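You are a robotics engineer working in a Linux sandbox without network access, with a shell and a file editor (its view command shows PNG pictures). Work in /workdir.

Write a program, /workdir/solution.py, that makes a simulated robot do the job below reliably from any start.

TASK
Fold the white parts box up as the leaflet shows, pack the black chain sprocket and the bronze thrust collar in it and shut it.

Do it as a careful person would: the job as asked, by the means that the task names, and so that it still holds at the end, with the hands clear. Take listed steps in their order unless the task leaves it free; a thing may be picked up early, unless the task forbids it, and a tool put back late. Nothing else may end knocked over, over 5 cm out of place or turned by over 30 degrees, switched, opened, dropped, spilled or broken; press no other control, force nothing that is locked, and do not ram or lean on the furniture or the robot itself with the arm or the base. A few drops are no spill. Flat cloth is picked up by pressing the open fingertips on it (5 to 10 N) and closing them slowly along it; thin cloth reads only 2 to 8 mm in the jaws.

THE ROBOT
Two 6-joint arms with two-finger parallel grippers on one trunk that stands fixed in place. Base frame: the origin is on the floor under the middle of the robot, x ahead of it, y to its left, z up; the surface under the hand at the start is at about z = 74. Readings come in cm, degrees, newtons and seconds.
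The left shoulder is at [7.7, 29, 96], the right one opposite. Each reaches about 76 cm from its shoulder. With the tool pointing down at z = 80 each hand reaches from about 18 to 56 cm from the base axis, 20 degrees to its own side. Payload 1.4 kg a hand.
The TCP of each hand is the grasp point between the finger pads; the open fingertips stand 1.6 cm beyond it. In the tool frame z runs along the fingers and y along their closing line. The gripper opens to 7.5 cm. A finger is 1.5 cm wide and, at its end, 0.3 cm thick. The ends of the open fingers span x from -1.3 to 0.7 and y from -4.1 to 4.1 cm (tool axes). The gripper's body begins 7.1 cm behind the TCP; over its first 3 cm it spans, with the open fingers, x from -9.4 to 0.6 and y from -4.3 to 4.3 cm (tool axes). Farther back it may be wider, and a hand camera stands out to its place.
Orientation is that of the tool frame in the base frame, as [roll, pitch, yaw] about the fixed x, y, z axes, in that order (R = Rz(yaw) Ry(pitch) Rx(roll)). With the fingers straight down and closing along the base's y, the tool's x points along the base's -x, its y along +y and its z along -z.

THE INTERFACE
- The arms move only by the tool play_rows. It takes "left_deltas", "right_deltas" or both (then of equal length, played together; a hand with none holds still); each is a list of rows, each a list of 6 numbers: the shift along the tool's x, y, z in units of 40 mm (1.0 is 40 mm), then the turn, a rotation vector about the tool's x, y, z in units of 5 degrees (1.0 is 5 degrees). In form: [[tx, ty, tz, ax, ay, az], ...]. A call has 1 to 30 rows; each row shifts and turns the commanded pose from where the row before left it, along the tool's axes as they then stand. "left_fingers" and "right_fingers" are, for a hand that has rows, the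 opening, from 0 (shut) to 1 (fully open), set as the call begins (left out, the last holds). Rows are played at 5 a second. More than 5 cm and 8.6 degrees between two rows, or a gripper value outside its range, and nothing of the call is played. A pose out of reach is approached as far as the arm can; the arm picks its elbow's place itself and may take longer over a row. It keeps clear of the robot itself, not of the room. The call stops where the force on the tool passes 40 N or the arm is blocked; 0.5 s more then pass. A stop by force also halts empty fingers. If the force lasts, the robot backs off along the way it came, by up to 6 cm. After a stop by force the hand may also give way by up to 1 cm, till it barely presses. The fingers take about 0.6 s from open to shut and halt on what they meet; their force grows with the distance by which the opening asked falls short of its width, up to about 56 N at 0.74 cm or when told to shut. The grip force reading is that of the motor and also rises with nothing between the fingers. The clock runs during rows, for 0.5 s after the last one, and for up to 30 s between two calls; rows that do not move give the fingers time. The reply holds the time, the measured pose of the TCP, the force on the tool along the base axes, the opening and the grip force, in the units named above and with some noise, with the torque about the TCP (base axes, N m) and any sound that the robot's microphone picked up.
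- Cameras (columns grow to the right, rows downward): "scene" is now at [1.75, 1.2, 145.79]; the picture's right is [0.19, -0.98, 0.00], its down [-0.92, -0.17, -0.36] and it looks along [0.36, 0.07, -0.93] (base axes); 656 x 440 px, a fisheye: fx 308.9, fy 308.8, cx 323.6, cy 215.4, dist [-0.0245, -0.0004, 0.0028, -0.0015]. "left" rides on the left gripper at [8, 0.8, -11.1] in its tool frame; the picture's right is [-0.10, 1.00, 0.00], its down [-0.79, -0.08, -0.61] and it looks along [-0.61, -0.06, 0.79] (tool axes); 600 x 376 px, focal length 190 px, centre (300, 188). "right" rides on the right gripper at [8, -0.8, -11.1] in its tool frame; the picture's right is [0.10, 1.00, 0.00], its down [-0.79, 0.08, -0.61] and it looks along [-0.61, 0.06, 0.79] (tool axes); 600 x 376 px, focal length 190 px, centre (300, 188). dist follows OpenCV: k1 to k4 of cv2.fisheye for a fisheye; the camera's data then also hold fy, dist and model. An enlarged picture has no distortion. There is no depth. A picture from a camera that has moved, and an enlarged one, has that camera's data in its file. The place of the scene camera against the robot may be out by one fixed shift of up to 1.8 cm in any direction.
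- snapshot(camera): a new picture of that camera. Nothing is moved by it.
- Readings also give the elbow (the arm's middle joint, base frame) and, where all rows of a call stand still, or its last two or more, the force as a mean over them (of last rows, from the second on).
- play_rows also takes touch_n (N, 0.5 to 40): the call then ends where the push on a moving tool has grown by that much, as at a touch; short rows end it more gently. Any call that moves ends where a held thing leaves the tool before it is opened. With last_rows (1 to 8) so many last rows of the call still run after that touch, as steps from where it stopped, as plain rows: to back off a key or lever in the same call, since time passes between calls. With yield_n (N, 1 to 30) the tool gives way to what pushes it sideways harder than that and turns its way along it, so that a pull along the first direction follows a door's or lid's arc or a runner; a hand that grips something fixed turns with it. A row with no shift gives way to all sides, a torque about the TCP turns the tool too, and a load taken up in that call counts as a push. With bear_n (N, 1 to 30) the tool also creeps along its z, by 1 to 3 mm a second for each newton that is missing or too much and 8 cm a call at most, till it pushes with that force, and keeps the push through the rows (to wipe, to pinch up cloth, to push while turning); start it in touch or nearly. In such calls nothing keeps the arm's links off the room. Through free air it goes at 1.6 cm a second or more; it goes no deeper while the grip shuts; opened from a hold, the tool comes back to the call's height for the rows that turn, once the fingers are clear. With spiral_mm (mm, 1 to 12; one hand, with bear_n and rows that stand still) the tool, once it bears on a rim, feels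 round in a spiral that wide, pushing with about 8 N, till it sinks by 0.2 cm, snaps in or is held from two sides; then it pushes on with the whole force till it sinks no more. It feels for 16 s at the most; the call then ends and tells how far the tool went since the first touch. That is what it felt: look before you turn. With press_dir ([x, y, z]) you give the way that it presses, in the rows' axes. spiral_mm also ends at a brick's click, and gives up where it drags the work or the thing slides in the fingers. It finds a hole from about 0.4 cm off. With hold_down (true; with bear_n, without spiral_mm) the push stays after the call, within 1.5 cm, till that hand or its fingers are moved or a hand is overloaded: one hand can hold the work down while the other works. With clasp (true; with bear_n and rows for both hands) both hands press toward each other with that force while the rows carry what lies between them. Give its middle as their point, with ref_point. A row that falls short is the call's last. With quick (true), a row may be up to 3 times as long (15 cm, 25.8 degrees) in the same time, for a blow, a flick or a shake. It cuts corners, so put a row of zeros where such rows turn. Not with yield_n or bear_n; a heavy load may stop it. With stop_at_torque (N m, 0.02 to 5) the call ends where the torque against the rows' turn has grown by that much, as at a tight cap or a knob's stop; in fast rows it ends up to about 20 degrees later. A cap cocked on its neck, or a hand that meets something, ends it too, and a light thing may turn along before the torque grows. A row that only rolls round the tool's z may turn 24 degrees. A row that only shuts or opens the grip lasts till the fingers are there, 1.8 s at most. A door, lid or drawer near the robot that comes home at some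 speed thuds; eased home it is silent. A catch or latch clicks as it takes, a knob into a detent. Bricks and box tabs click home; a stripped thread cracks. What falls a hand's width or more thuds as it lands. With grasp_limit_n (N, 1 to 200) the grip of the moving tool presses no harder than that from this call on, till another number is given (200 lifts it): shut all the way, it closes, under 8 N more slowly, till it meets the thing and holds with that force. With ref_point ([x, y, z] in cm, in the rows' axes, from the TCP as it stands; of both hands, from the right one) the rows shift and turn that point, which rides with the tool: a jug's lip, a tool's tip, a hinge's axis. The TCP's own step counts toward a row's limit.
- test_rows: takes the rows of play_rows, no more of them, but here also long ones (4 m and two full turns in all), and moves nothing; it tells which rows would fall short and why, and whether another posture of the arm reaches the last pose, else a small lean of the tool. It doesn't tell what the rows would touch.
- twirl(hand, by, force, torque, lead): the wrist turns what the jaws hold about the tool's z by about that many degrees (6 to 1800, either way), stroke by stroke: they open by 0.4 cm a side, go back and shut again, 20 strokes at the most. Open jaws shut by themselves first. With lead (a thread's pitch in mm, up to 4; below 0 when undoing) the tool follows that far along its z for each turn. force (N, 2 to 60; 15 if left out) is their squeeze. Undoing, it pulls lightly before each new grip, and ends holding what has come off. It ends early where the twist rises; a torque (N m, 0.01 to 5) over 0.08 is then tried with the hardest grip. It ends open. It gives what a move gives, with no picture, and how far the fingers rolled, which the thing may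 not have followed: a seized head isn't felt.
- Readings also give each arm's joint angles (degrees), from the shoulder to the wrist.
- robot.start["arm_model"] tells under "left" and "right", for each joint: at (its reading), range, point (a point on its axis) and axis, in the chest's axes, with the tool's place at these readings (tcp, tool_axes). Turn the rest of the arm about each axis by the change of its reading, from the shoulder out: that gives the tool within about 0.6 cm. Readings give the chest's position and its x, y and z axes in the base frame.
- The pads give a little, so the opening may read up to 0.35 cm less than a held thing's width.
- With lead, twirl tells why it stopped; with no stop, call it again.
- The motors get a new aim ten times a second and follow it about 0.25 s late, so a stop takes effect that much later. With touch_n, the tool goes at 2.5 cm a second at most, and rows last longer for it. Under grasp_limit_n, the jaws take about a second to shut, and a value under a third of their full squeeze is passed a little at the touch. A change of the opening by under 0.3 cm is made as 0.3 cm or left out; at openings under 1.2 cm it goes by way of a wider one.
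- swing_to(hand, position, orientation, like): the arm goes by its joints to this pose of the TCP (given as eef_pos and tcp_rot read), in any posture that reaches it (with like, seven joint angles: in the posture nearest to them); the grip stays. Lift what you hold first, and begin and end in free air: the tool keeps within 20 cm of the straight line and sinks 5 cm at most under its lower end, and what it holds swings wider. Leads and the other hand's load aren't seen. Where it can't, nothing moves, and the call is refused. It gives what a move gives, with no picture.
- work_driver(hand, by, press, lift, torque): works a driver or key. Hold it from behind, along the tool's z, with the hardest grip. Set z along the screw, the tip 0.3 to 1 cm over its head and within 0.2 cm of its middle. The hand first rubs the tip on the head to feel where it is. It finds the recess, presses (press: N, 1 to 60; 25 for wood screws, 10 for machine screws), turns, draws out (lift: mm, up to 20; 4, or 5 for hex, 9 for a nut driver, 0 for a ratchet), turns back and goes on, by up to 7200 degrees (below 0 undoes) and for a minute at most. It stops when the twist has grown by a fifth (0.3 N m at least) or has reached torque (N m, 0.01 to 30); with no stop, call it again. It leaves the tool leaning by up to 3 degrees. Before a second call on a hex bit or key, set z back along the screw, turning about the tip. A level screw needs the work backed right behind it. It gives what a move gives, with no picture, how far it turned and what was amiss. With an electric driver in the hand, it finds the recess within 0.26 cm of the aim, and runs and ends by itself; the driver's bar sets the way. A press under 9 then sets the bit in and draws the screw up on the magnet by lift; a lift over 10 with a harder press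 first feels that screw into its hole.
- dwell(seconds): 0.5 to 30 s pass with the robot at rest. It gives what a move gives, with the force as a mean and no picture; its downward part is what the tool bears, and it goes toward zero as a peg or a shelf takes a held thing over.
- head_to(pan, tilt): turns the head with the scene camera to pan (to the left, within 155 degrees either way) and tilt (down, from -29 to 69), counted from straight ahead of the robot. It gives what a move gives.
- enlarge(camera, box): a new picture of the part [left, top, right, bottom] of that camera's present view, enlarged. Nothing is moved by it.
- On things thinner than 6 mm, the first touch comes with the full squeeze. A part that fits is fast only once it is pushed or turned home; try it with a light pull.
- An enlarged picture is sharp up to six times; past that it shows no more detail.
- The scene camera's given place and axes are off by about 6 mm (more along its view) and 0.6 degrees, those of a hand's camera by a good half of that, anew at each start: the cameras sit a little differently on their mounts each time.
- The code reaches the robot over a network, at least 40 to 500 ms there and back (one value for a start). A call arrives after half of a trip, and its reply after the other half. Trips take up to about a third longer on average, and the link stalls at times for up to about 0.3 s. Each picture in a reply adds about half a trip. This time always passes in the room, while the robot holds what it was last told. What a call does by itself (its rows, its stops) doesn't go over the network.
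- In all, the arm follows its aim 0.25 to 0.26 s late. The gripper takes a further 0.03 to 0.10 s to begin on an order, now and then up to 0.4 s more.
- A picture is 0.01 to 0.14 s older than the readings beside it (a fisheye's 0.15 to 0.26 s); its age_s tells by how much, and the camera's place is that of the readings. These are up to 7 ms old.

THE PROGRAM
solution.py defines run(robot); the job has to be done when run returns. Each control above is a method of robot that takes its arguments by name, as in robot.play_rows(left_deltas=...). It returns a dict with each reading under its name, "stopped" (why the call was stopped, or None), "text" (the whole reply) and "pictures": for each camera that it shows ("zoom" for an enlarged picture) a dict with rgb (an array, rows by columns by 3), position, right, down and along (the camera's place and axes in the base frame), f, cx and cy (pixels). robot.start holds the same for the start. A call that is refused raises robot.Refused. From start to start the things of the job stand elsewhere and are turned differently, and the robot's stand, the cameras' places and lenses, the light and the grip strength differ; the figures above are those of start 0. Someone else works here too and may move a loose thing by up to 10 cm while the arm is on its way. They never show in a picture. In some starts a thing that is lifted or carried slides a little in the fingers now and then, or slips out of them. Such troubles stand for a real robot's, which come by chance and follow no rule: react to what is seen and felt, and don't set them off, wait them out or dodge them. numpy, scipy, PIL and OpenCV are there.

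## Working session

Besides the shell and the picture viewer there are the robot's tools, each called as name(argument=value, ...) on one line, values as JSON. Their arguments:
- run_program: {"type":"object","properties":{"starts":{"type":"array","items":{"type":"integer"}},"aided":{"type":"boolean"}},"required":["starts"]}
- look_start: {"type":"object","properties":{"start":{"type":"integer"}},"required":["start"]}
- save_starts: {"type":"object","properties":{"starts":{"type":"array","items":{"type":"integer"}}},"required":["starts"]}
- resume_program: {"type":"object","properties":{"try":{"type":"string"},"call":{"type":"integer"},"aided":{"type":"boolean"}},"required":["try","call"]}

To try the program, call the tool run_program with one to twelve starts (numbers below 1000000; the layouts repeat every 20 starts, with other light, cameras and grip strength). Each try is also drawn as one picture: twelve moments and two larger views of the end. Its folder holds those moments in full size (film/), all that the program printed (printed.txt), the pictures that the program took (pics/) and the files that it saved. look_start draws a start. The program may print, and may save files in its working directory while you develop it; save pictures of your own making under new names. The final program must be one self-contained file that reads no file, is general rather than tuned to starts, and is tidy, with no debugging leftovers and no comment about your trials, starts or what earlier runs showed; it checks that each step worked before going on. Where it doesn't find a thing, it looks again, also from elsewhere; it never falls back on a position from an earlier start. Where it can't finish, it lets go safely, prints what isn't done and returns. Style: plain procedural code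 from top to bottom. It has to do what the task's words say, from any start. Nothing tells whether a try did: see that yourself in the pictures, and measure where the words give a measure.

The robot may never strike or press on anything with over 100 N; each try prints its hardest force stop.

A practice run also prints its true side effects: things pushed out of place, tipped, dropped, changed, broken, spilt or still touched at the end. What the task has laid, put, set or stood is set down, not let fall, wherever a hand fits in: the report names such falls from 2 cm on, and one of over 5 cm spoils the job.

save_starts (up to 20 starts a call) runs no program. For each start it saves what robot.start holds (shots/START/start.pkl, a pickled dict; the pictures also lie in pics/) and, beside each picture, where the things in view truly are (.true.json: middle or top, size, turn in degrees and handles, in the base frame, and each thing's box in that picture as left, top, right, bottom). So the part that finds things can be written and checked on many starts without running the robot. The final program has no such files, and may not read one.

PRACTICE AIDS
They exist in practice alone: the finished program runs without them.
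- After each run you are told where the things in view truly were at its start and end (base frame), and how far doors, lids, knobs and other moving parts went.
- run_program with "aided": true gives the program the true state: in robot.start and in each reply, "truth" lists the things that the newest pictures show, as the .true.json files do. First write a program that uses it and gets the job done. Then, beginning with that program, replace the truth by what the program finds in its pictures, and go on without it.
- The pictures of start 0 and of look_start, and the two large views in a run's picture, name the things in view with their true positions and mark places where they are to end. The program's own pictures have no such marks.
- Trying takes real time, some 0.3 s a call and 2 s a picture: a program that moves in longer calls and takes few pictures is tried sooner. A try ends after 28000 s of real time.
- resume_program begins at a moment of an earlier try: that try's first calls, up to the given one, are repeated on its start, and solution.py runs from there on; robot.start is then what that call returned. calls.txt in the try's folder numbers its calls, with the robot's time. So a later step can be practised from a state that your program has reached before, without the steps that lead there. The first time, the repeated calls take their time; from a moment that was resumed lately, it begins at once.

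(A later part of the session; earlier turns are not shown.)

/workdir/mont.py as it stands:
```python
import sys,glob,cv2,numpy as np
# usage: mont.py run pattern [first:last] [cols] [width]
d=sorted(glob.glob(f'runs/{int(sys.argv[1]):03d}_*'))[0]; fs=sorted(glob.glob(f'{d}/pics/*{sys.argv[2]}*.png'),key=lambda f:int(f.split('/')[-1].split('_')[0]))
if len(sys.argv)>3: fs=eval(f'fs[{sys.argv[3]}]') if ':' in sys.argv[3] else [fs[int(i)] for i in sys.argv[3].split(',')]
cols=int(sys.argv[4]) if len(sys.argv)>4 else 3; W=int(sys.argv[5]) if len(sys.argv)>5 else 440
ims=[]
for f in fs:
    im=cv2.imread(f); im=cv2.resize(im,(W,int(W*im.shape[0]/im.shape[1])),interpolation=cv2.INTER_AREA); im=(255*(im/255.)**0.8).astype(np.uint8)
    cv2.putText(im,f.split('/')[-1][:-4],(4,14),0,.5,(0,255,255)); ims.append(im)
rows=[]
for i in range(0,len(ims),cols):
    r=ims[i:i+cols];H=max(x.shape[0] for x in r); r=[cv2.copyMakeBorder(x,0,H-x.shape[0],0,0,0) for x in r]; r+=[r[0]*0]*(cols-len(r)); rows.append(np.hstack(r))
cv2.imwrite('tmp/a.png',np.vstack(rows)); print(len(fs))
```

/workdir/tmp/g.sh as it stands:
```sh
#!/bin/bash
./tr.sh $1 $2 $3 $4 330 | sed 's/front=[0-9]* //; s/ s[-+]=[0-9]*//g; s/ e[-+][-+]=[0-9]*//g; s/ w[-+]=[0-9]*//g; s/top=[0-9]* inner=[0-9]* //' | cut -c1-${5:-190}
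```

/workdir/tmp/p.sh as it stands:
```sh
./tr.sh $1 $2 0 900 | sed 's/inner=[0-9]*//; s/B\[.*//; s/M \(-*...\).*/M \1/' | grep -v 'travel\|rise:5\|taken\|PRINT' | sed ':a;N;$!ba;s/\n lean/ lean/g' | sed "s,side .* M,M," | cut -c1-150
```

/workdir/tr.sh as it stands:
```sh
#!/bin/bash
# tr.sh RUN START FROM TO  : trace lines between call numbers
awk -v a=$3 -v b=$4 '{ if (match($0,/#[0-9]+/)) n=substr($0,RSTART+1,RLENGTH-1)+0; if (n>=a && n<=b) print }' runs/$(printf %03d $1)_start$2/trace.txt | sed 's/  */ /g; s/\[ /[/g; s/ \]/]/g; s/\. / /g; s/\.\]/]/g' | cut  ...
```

```bash
cd /workdir; ./tr.sh 111 100 355 570 260 | sed 's/front=[0-9]* //; s/top=[0-9]* //; s/inner=[0-9]* //; s/s[-+]=[0-9]* //g; s/e[-+]-=[0-9]* //g' | grep -v "park:\|rise:\|travel:\|take\|steer\|convey\|set_down" | cut -c1-175; python3 mont.py 111 zoom 0:12 4 400
```

```text
#355 push_back_up:11 l [-1.2 3 16.7] d [-0.4 0 -0.6] F [-3 3 0] op 0.00 g 43 back=89 lid=29 flap=22 e-+=90 e++=90 B[34.1, 3.0, 74.1],-6,0
#357 push_back_up:12 l [-1.2 28 12] d [-0.5 0.2 -0.5] F [-1 -4 1] op 0.00 g 43 back=42 lid=15 flap=22 e-+=88 e++=86 B[34.1, 3.0, 74.1],-6,0
#358 release_blank:1 r [-1.2 -6.9 6.6] d [-0.3 -0 -0.5] F [0 1 -4] op 0.00 g 43 back=41 lid=15 flap=22 e-+=88 e++=86 B[34.1, 3.3, 74.1],-6,0
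#359 release_blank:2 r [-0.7 -8.3 8] d [0.4 0.1 0.2] F [2 1 -2] op 0.00 g 43 back=41 lid=15 flap=22 e-+=88 e++=86 B[34.1, 3.3, 74.1],-6,0
== 744 #360 push_back_up lid l back=41 lid=15 flap=22 e-+=88 e++=86 B[34.1, 3.3, 74.1],-6,0
 look 3 #364 l ok=True 221/0.82 dpose [0.5 0.1] 0.0 {'back': 5.1, 'lid': -6.6, 'flap': 2.1} 2.4s back=41 lid=15 flap=22 e-+=88 e++=86 B[34.1, 3.3, 74.1],-6,0
== 750 #364 CHECKPOINT 9 back=41 lid=15 flap=22 e-+=88 e++=86 B[34.1, 3.3, 74.1],-6,0
 look 4 #369 r ok=True 104/0.73 dpose [0.5 0.1] -0.0 {'back': 4.5, 'lid': -6.7, 'flap': 2.1} 0.2s back=41 lid=15 flap=22 e-+=88 e++=86 B[34.1, 3.3, 74.1],-6,0
#370 carry:4 r [-8 -2 3.2] d [-0.6 0.3 0.3] F [-0 -0 3] op 7.51 g 0 back=41 lid=15 flap=22 e-+=88 e++=86 B[34.1, 3.3, 74.1],-6,0
#371 carry:5 r [-8 -2 3.2] d [-0.6 0.3 0.2] F [0 -1 4] op 0.20 g 56 back=40 lid=14 flap=22 e-+=88 e++=86 B[33.0, 3.5, 74.1],-5,0
#372 carry:9 r [-8 -2 3.2] d [-0.2 -0 -0] F [4 3 0] op 0.20 g 56 back=40 lid=14 flap=22 e-+=88 e++=86 B[40.0, 2.3, 74.2],25,0
#373 carry:10 r [-8 -2 3.2] d [-0.1 0 -0] F [4 1 -1] op 4.01 g 0 back=40 lid=14 flap=22 e-+=88 e++=86 B[40.0, 2.3, 74.1],25,0
== 776 #373 carry [41 3 0.5] back=40 lid=14 flap=22 e-+=88 e++=86 B[40.0, 2.3, 74.1],25,0
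#374 shift_box:23 r [-8 -2 9] d [-0.3 -0.2 -0.2] F [0 1 -2] op 4.01 g 0 back=40 lid=14 flap=22 e-+=88 e++=86 B[40.0, 2.3, 74.1],25,0
 look 5 #375 r ok=True 114/0.89 dpose [0.5 -0.1] 0.4 {'back': 4.8, 'lid': -6.5, 'flap': 2.0, 's-': 2.0} 0.1s back=40 lid=14 flap=22 e-+=88 e++=86 B[40.0, 2.3, 74.1],25,0
 look 6 #379 l ok=True 143/0.82 dpose [0.7 0.1] 0.4 {'back': 4.3, 'lid': -6.0} 0.2s back=40 lid=14 flap=22 e-+=88 e++=86 B[40.0, 2.3, 74.1],25,0
#385 touch_down:2 r [0 -6.9 7.1] d [0 0.3 0.3] F [1 -1 3] op 0.00 g 42 back=40 lid=14 flap=22 e-+=88 e++=86 B[40.0, 2.3, 74.1],25,0
#386 touch_down:3 r [0 -6.9 6.1] d [-0.5 0 -0.1] F [-3 -1 17] op 0.00 g 42 back=40 lid=14 flap=22 e-+=88 e++=86 B[40.0, 2.3, 74.1],25,0
#387 turn_wing:5 l [10.7 17.7 12.8] d [0.1 0.3 -0.2] F [0 0 3] op 5.98 g 0 back=40 lid=14 flap=22 e-+=88 e++=86 B[40.0, 2.3, 74.1],25,0
#388 turn_wing:6 l [10.7 17.7 12.8] d [0 0.4 -0.3] F [-1 2 3] op 0.20 g 56 back=41 lid=12 flap=22 e-+=88 w+=10 e++=86 B[40.1, 2.3, 74.1],25,0
#390 turn_wing:8 l [3.9 16.6 13.7] d [-0.5 0.7 -0.5] F [1 -4 1] op 0.20 g 56 back=41 lid=13 flap=-20 w+=160 e++=86 B[39.8, 2.4, 74.1],27,0
#391 turn_wing:9 l [3.9 16.6 13.7] d [-0.5 0.7 -0.5] F [2 -3 0] op 0.24 g 56 back=41 lid=13 flap=-20 w+=160 e++=86 B[39.8, 2.4, 74.2],27,0
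#393 turn_wing:10 l [6.8 14.5 15.1] d [-0.1 0.5 -0.4] F [-4 4 -1] op 0.20 g 56 back=42 lid=15 flap=-3 e-+=88 w+=98 e++=86 B[40.0, 2.5, 74.1],26,0
#394 turn_wing:11 l [6.8 14.5 15.1] d [-0.2 0.2 -0.3] F [-4 3 -2] op 3.50 g 0 back=42 lid=15 flap=-3 e-+=88 w+=95 e++=86 B[40.0, 2.5, 74.1],26,0
#395 turn_wing:12 l [6.6 15.9 19.9] d [-0.2 0.3 -0.3] F [-1 1 -3] op 3.50 g 0 back=42 lid=15 flap=-3 e-+=88 w+=95 e++=86 B[40.0, 2.5, 74.1],26,0
#396 release_blank:1 r [0 -6.9 6.6] d [-0.4 0.2 -0.4] F [-2 0 -2] op 0.00 g 42 back=42 lid=15 flap=-3 e-+=88 w+=95 e++=86 B[40.0, 2.5, 74.1],26,0
#397 release_blank:2 r [-0.5 -8.3 8] d [0 0.1 -0.2] F [-0 0 -3] op 0.00 g 42 lid=15 flap=-3 e-+=88 w+=95 e++=86 B[40.0, 2.5, 74.1],26,0
== 834 #398 turn_wing w+ l 165 back=42 lid=15 flap=-3 e-+=88 w+=95 e++=86 B[40.0, 2.5, 74.1],26,0
 look 7 #402 l ok=True 148/0.86 dpose [0.6 0.1] -0.3 {'flap': 45.1} 2.1s back=42 lid=15 flap=-3 e-+=88 w+=95 e++=86 B[40.0, 2.5, 74.1],26,0
VISION RESET
== 840 #402 CHECKPOINT 10 back=42 lid=15 flap=-3 e-+=88 w+=95 e++=86 B[40.0, 2.5, 74.1],26,0
 look 8 #406 l ok=True 118/0.89 dpose [0.6 0.1] -0.3 {} 0.1s back=42 lid=15 flap=-3 e-+=88 w+=95 e++=86 B[40.0, 2.5, 74.1],26,0
#411 touch_down:2 r [0 -6.9 7.1] d [0.1 0.2 0.3] F [-0 -2 2] op 0.00 g 42 back=42 lid=15 flap=-3 e-+=88 e++=86 B[40.0, 2.5, 74.1],26,0
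#412 touch_down:3 r [0 -6.9 6.1] d [-0.3 -0.1 -0.1] F [-2 -2 16] op 0.00 g 42 back=42 lid=15 flap=-3 e-+=88 e++=86 B[40.0, 2.5, 74.1],26,0
 >> left hand out of reach, approached as far as the arm can: row 5 (row 5: the arm would meet the robot's body; short by 0.5 cm and 0.0 degrees)
SHORT ROW
#413 turn_wing:5 l [-10.6 17.2 13.1] d [-0.4 0.6 -0.2] F [-3 1 2] op 5.98 g 0 back=42 lid=15 flap=-3 e-+=88 e++=86 B[40.0, 2.5, 74.1],26,0
#414 turn_wing:6 l [-10.6 17.2 13.1] d [-0.4 0.3 -0.2] F [-2 1 2] op 0.20 g 50 back=39 lid=18 flap=-3 w-=9 e-+=88 e++=86 B[39.9, 2.6, 74.1],26,0
#416 turn_wing:8 l [-3.8 16.6 13.6] d [0.1 0.6 -0.1] F [-0 -0 2] op 0.20 g 50 back=41 lid=13 flap=-23 w-=161 e-+=88 w+=95 B[39.8, 2.7, 74.2],27,1
#417 turn_wing:9 l [-3.8 16.6 13.6] d [0 0.6 -0.2] F [-0 -1 2] op 0.20 g 50 back=41 lid=13 flap=-24 w-=162 e-+=88 w+=95 B[39.8, 2.7, 74.2],27,1
#419 turn_wing:10 l [-6.8 14.5 15.1] d [-0.4 0.2 0.4] F [2 -3 -0] op 0.20 g 50 back=43 lid=11 flap=-3 w-=96 e-+=88 w+=95 B[39.7, 2.8, 74.3],27,1
#420 turn_wing:11 l [-6.8 14.5 15.1] d [-0.4 0.2 0.4] F [0 -0 -1] op 3.50 g 0 back=40 lid=12 flap=-3 w-=96 e-+=88 w+=95 B[39.7, 2.8, 74.1],27,0
#421 turn_wing:12 l [-6.6 15.9 19.9] d [-0.6 0.5 0.2] F [-1 -1 -2] op 3.50 g 0 lid=12 flap=-3 w-=96 e-+=88 w+=95 e++=86 B[39.7, 2.8, 74.1],27,0
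#422 release_blank:1 r [0 -6.9 6.6] d [-0.2 0.1 -0.5] F [0 0 -3] op 0.00 g 43 lid=12 flap=-3 w-=96 e-+=88 w+=95 e++=86 B[39.7, 2.8, 74.1],27,0
#423 release_blank:2 r [-0.5 -8.3 8] d [-0.1 -0 -0.1] F [-0 1 -2] op 0.00 g 43 lid=12 flap=-3 w-=96 e-+=88 w+=95 e++=86 B[39.7, 2.8, 74.1],27,0
== 892 #424 turn_wing w- l 165 back=40 lid=12 flap=-3 w-=96 e-+=88 w+=95 e++=86 B[39.7, 2.8, 74.1],27,0
 look 9 #429 l ok=True 128/0.84 dpose [0.7 0.2] 0.2 {'flap': 3.1} 2.1s back=40 lid=12 flap=-3 w-=96 e-+=88 w+=95 e++=86 B[39.7, 2.8, 74.1],27,0
== 899 #429 CHECKPOINT 11 back=40 lid=12 flap=-3 w-=96 e-+=88 w+=95 e++=86 B[39.7, 2.8, 74.1],27,0
 look 10 #434 r ok=True 99/0.89 dpose [0.7 0.2] 0.2 {'flap': 3.1} 0.1s back=40 lid=12 flap=-3 w-=96 e-+=88 e++=86 B[39.7, 2.8, 74.1],27,0
#435 carry:4 r [-8 -2 3.2] d [-0.1 0.6 0.1] F [1 -1 2] op 7.51 g 0 back=40 lid=12 flap=-3 w-=96 e-+=88 e++=86 B[39.7, 2.8, 74.1],27,0
#436 carry:5 r [-8 -2 3.2] d [-0.1 0.6 -0.1] F [-1 -1 5] op 0.20 g 56 back=40 lid=12 flap=-3 w-=96 e-+=88 e++=86 B[39.3, 2.7, 74.1],27,0
#437 carry:9 r [-8 -2 3.2] d [-0.3 0.1 0.2] F [-5 -3 0] op 0.20 g 56 back=40 lid=12 w-=96 e-+=88 w+=95 e++=86 B[39.8, -0.5, 74.3],3,1
#438 carry:10 r [-8 -2 3.2] d [-0 0.2 0.3] F [-5 -3 1] op 4.01 g 0 back=39 lid=12 w-=96 e-+=88 w+=95 e++=86 B[39.8, -0.5, 74.1],3,0
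== 928 #438 carry [41 0 0.1] back=39 lid=12 w-=96 e-+=88 w+=95 e++=86 B[39.8, -0.5, 74.1],3,0
#439 shift_box:23 r [-8 -2 9] d [-0.1 -0.1 -0.2] F [-0 0 -3] op 4.01 g 0 back=39 lid=12 w-=96 e-+=88 w+=95 e++=86 B[39.8, -0.5, 74.1],3,0
 look 11 #440 r ok=True 95/0.94 dpose [0.6 -0] 0.1 {} 0.1s back=39 lid=12 w-=96 e-+=88 w+=95 e++=86 B[39.8, -0.5, 74.1],3,0
 look 12 #444 l ok=True 282/0.86 dpose [0.7 0.3] 0.0 {} 0.2s back=39 lid=12 flap=-3 w-=96 e-+=88 w+=95 e++=86 B[39.8, -0.5, 74.1],3,0
#450 touch_down:2 r [-1.2 -6.9 7.1] d [-0 0.4 0.3] F [0 -0 2] op 0.00 g 42 back=39 lid=12 flap=-3 w-=96 e-+=88 w+=95 e++=86 B[39.8, -0.5, 74.1],3,0
#451 touch_down:3 r [-1.2 -6.9 6.1] d [-0.1 0.3 0] F [1 -2 15] op 0.00 g 43 back=39 lid=12 flap=-3 w-=96 e-+=88 w+=95 e++=86 B[39.8, -0.5, 74.1],3,0
#452 bend_flap:10 l [-1.2 22.6 16.7] d [0.1 0 0.1] F [-0 2 2] op 5.98 g 0 back=39 lid=12 flap=-3 w-=96 e-+=88 w+=95 e++=86 B[39.8, -0.5, 74.1],3,0
#453 bend_flap:11 l [-1.2 22.6 16.7] d [0.1 -0.1 0] F [0 2 3] op 0.20 g 56 back=38 lid=12 flap=-2 w-=96 e-+=88 w+=95 e++=86 B[39.8, -0.5, 74.1],3,0
#455 bend_flap:13 l [-1.2 21.9 13.2] d [-0 0.9 0] F [1 5 2] op 0.20 g 56 back=20 lid=20 flap=100 w-=96 e-+=88 w+=95 B[39.8, 0.4, 74.2],4,1
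#456 bend_flap:14 l [-1.2 21.9 13.2] d [-0.1 0.9 0.1] F [1 5 2] op 0.20 g 56 back=21 lid=20 flap=100 w-=96 e-+=88 w+=95 B[39.7, 0.4, 74.2],4,0
#458 bend_flap:15 l [-1.2 20.9 16.6] d [0.2 0.2 0.6] F [-3 0 -2] op 0.20 g 56 back=35 lid=17 flap=58 w-=96 e-+=88 w+=95 e++=86 B[39.8, 0.5, 74.2],3,1
#459 bend_flap:16 l [-1.2 20.9 16.6] d [-0.1 0 0.4] F [-2 0 -2] op 4.01 g 0 back=35 lid=15 flap=58 w-=96 e-+=88 w+=95 e++=86 B[39.9, 0.5, 74.2],3,0
#460 bend_flap:17 l [-1.2 19.5 20.8] d [-0.2 -0 -0.1] F [-3 4 -2] op 4.01 g 0 back=35 lid=15 flap=57 w-=96 e-+=88 w+=95 e++=86 B[39.9, 0.5, 74.2],3,0
#461 release_blank:1 r [-1.2 -6.9 6.6] d [-0.7 0.7 -0.2] F [-1 0 -4] op 0.00 g 43 back=33 lid=14 flap=57 w-=96 e-+=88 w+=95 e++=86 B[39.8, 0.2, 74.1],2,0
#462 release_blank:2 r [-0.7 -8.3 8] d [-0.2 -0.2 -0] F [1 -0 -2] op 0.00 g 43 back=33 lid=14 flap=57 w-=96 e-+=88 w+=95 e++=86 B[39.8, 0.2, 74.1],2,0
 look 13 #467 l ok=True 285/0.83 dpose [0.6 0.3] 0.3 {'flap': 32.5} 1.9s back=33 lid=14 flap=57 w-=96 e-+=88 w+=95 e++=86 B[39.8, 0.2, 74.1],2,0
VISION RESET
== 987 #467 bend_flap back=33 lid=14 flap=57 w-=96 e-+=88 w+=95 e++=86 B[39.8, 0.2, 74.1],2,0
== 987 #467 CHECKPOINT 12 back=33 lid=14 flap=57 w-=96 e-+=88 w+=95 e++=86 B[39.8, 0.2, 74.1],2,0
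 look 14 #472 r ok=True 76/0.97 dpose [0.6 0.4] 0.5 {} 0.1s back=33 lid=14 flap=57 w-=96 e-+=88 w+=95 e++=86 B[39.8, 0.2, 74.1],2,0
 look 15 #499 r ok=True 73/0.96 dpose [0.5 0.3] 0.4 {} 0.1s back=33 lid=14 flap=57 w-=96 e-+=88 w+=95 e++=86 B[39.9, 0.2, 74.1],2,0
 look 16 #526 r ok=True 75/0.82 dpose [0.5 0.3] 0.4 {'front': -2.1} 0.1s back=33 lid=14 flap=57 w-=96 e-+=88 w+=95 e++=86 B[39.9, 0.2, 74.1],2,0
== 1086 #527 pack back=33 lid=14 flap=57 w-=96 e-+=88 w+=95 e++=86 B[39.9, 0.2, 74.1],2,0
== 1086 #527 CHECKPOINT 13 back=33 lid=14 flap=57 w-=96 e-+=88 w+=95 e++=86 B[39.9, 0.2, 74.1],2,0
 look 17 #532 l ok=True 284/0.85 dpose [0.5 0.3] 0.4 {} 0.1s back=33 lid=14 flap=57 w-=96 e-+=88 w+=95 e++=86 B[39.9, 0.2, 74.1],2,0
#535 touch_down:2 r [-1.2 -6.9 7.1] d [0 -0.1 0.1] F [1 -0 2] op 0.00 g 44 back=33 lid=14 flap=57 w-=96 e-+=88 w+=95 e++=86 B[39.9, 0.2, 74.1],2,0
#536 touch_down:3 r [-1.2 -6.9 6.1] d [-0.2 -0.1 -0] F [-1 -3 15] op 0.00 g 43 back=33 lid=14 flap=57 w-=96 e-+=88 w+=95 e++=86 B[39.9, 0.2, 74.1],2,0
#537 swing_lid:3 l [-1.2 24 7] d [-0.3 0.1 -0.3] F [1 2 2] op 0.00 g 43 back=33 lid=14 flap=57 w-=96 e-+=88 w+=95 e++=86 B[39.9, 0.2, 74.1],2,0
#538 swing_lid:6 l [-1.2 16.1 8.2] d [-0.1 -0.1 0.5] F [2 1 -2] op 0.00 g 43 back=40 lid=18 flap=58 w-=96 e-+=88 w+=95 e++=86 B[39.9, 0.2, 74.1],2,0
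#539 swing_lid:6 l [-1.2 12.3 9.6] d [-0 -0.2 0.2] F [-0 0 -2] op 3.71 g 0 back=66 lid=19 flap=57 w-=96 e-+=88 w+=95 e++=88 B[39.9, 0.2, 74.1],2,0
#540 swing_lid:6 l [-1.2 9.6 8.6] d [-0.2 0.2 -0.1] F [-4 2 1] op 7.51 g 0 back=84 lid=22 flap=57 w-=96 e-+=89 w+=95 e++=89 B[39.9, 0.2, 74.1],2,0
#541 swing_lid:6 l [-1.2 5.8 7.4] d [-0.1 0.7 -0.4] F [-3 5 2] op 7.48 g 0 back=90 lid=52 flap=57 w-=96 e-+=90 w+=95 e++=90 B[39.9, 0.2, 74.1],2,0
#542 swing_lid:6 l [-1.2 5 6.5] d [-0 1 -0.2] F [-3 8 8] op 7.48 g 0 back=90 lid=60 flap=57 w-=96 e-+=90 w+=95 e++=90 B[39.9, 0.2, 74.1],2,0
#543 swing_lid:9 r [-1.2 -7.1 6.9] d [-0.2 -0.3 -0.6] F [-0 -0 -4] op 0.00 g 43 back=90 lid=60 flap=56 w-=96 e-+=90 w+=95 e++=90 B[40.0, -0.1, 74.1],3,0
#544 swing_lid:10 r [-1.2 -12.5 10.5] d [-0 0.1 -0.1] F [-0 0 -2] op 0.00 g 43 back=90 lid=60 flap=56 w-=96 e-+=90 w+=95 e++=90 B[40.0, -0.1, 74.1],3,0
== 1122 #544 swing_lid lid l back=90 lid=60 flap=56 w-=96 e-+=90 w+=95 e++=90 B[40.0, -0.1, 74.1],3,0
 look 18 #545 r ok=True 82/0.68 dpose [0.3 0.2] -0.7 {'flap': -6.1} 4.1s back=90 lid=60 flap=56 w-=96 e-+=90 w+=95 e++=90 B[40.0, -0.1, 74.1],3,0
#546 push_flap:4 r [-1.2 -8.6 13.3] d [-0.2 0.1 -0.2] F [5 -1 -2] op 0.00 g 43 back=90 lid=60 flap=56 w-=96 e-+=90 w+=95 e++=90 B[40.0, -0.1, 74.1],3,0
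#547 push_flap:5 r [-1.2 -5.3 9.1] d [0.3 -0.6 0.4] F [-5 -5 3] op 0.00 g 43 back=85 lid=69 flap=98 w-=96 e-+=89 w+=95 e++=89 B[40.0, 0.0, 74.1],2,0
#548 turn_lid:5 l [-1.1 2.1 7.9] d [0.1 0.3 -0.2] F [0 2 -2] op 7.51 g 0 back=86 lid=79 flap=99 w-=95 e-+=89 w+=94 e++=89 B[40.0, 0.0, 74.1],2,0
#549 turn_lid:5 l [-1.1 1.9 7.5] d [0 0.5 -0.2] F [-2 2 1] op 7.51 g 0 back=87 lid=83 flap=93 w-=95 e-+=89 w+=94 e++=89 B[40.0, 0.2, 74.1],3,0
#550 push_flap:11 r [-1.2 -12.5 10.5] d [-0.3 -0 -0.3] F [0 1 -3] op 0.00 g 43 back=87 lid=83 flap=93 w-=95 e-+=89 w+=94 e++=89 B[40.0, 0.2, 74.1],3,0
#551 turn_lid:5 l [-1.1 1.8 7.2] d [0 0.4 -0.3] F [-2 2 3] op 7.51 g 0 back=87 lid=87 flap=92 w-=95 e-+=89 w+=94 e++=89 B[40.0, 0.2, 74.1],3,0
#552 turn_lid:5 l [-1 2.7 9.1] d [-0.2 0.4 -0.5] F [1 -0 2] op 7.51 g 0 back=87 lid=87 flap=91 w-=95 e-+=89 w+=94 e++=89 B[39.9, 0.3, 74.1],3,0
 look 19 #553 r ok=True 101/0.71 dpose [0.5 0.1] -0.6 {'flap': -19.2} 4.3s back=87 lid=87 flap=91 w-=95 e-+=89 w+=94 e++=89 B[39.9, 0.3, 74.1],3,0
VISION RESET
== 1145 #553 tuck_flap lid l back=87 lid=87 flap=91 w-=95 e-+=89 w+=94 e++=89 B[39.9, 0.3, 74.1],3,0
#554 turn_lid:5 l [-1.1 1.4 5.7] d [0.1 -0.5 0.7] F [-4 4 2] op 7.51 g 0 back=88 lid=92 flap=88 w-=95 e-+=90 w+=94 e++=90 B[40.1, -0.1, 74.1],2,0
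#555 press_home:7 l [-1.1 1.4 5.7] d [0.1 -0.6 0.4] F [0 1 4] op 7.51 g 0 back=88 lid=94 flap=86 w-=95 e-+=90 w+=94 e++=90 B[40.1, -0.1, 74.1],2,0
#556 press_home:8 l [-1.1 1.7 7.9] d [-0.4 0.4 -0.5] F [0 0 -2] op 7.51 g 0 back=88 lid=94 flap=86 w-=95 e-+=90 w+=94 e++=90 B[40.1, -0.1, 74.1],2,0
 look 20 #557 r ok=True 68/0.52 dpose [0.1 0.1] 0.2 {'lid': -3.9, 'flap': 4.0} 0.4s back=88 lid=94 flap=86 w-=95 e-+=90 w+=94 e++=90 B[40.1, -0.1, 74.1],2,0
#558 press_home:11 l [-1.1 3.4 13.7] d [-0.2 0.1 -0.1] F [-1 -1 -3] op 7.51 g 0 back=88 lid=94 flap=86 w-=95 e-+=90 w+=94 e++=90 B[40.1, -0.1, 74.1],2,0
 look 21 #559 r ok=True 73/0.68 dpose [0.2 0.1] 0.0 {'lid': -3.8, 'flap': 4.0} 0.4s back=88 lid=94 flap=86 w-=95 e-+=90 w+=94 e++=90 B[40.1, -0.1, 74.1],2,0
== 1165 #559 press_home lid l back=88 lid=94 flap=86 w-=95 e-+=90 w+=94 e++=90 B[40.1, -0.1, 74.1],2,0
== 1165 #559 shut_lid back=88 lid=94 flap=86 w-=95 e-+=90 w+=94 e++=90 B[40.1, -0.1, 74.1],2,0
== 1165 #559 CHECKPOINT 14 back=88 lid=94 flap=86 w-=95 e-+=90 w+=94 e++=90 B[40.1, -0.1, 74.1],2,0
== 1173 #563 let_go back=88 lid=94 flap=86 w-=95 e-+=90 e++=90 B[40.1, -0.1, 74.1],2,0
== 1174 #565 end back=88 lid=94 flap=86 w-=95 e-+=90 e++=90 B[40.1, -0.1, 74.1],2,0
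PRINT #565 1174 #565 end back=88 lid=94 flap=86 w-=95 e-+=90 e++=90 B[40.1, -0.1, 74.1],2,0
PRINT #565 real 662
8
```

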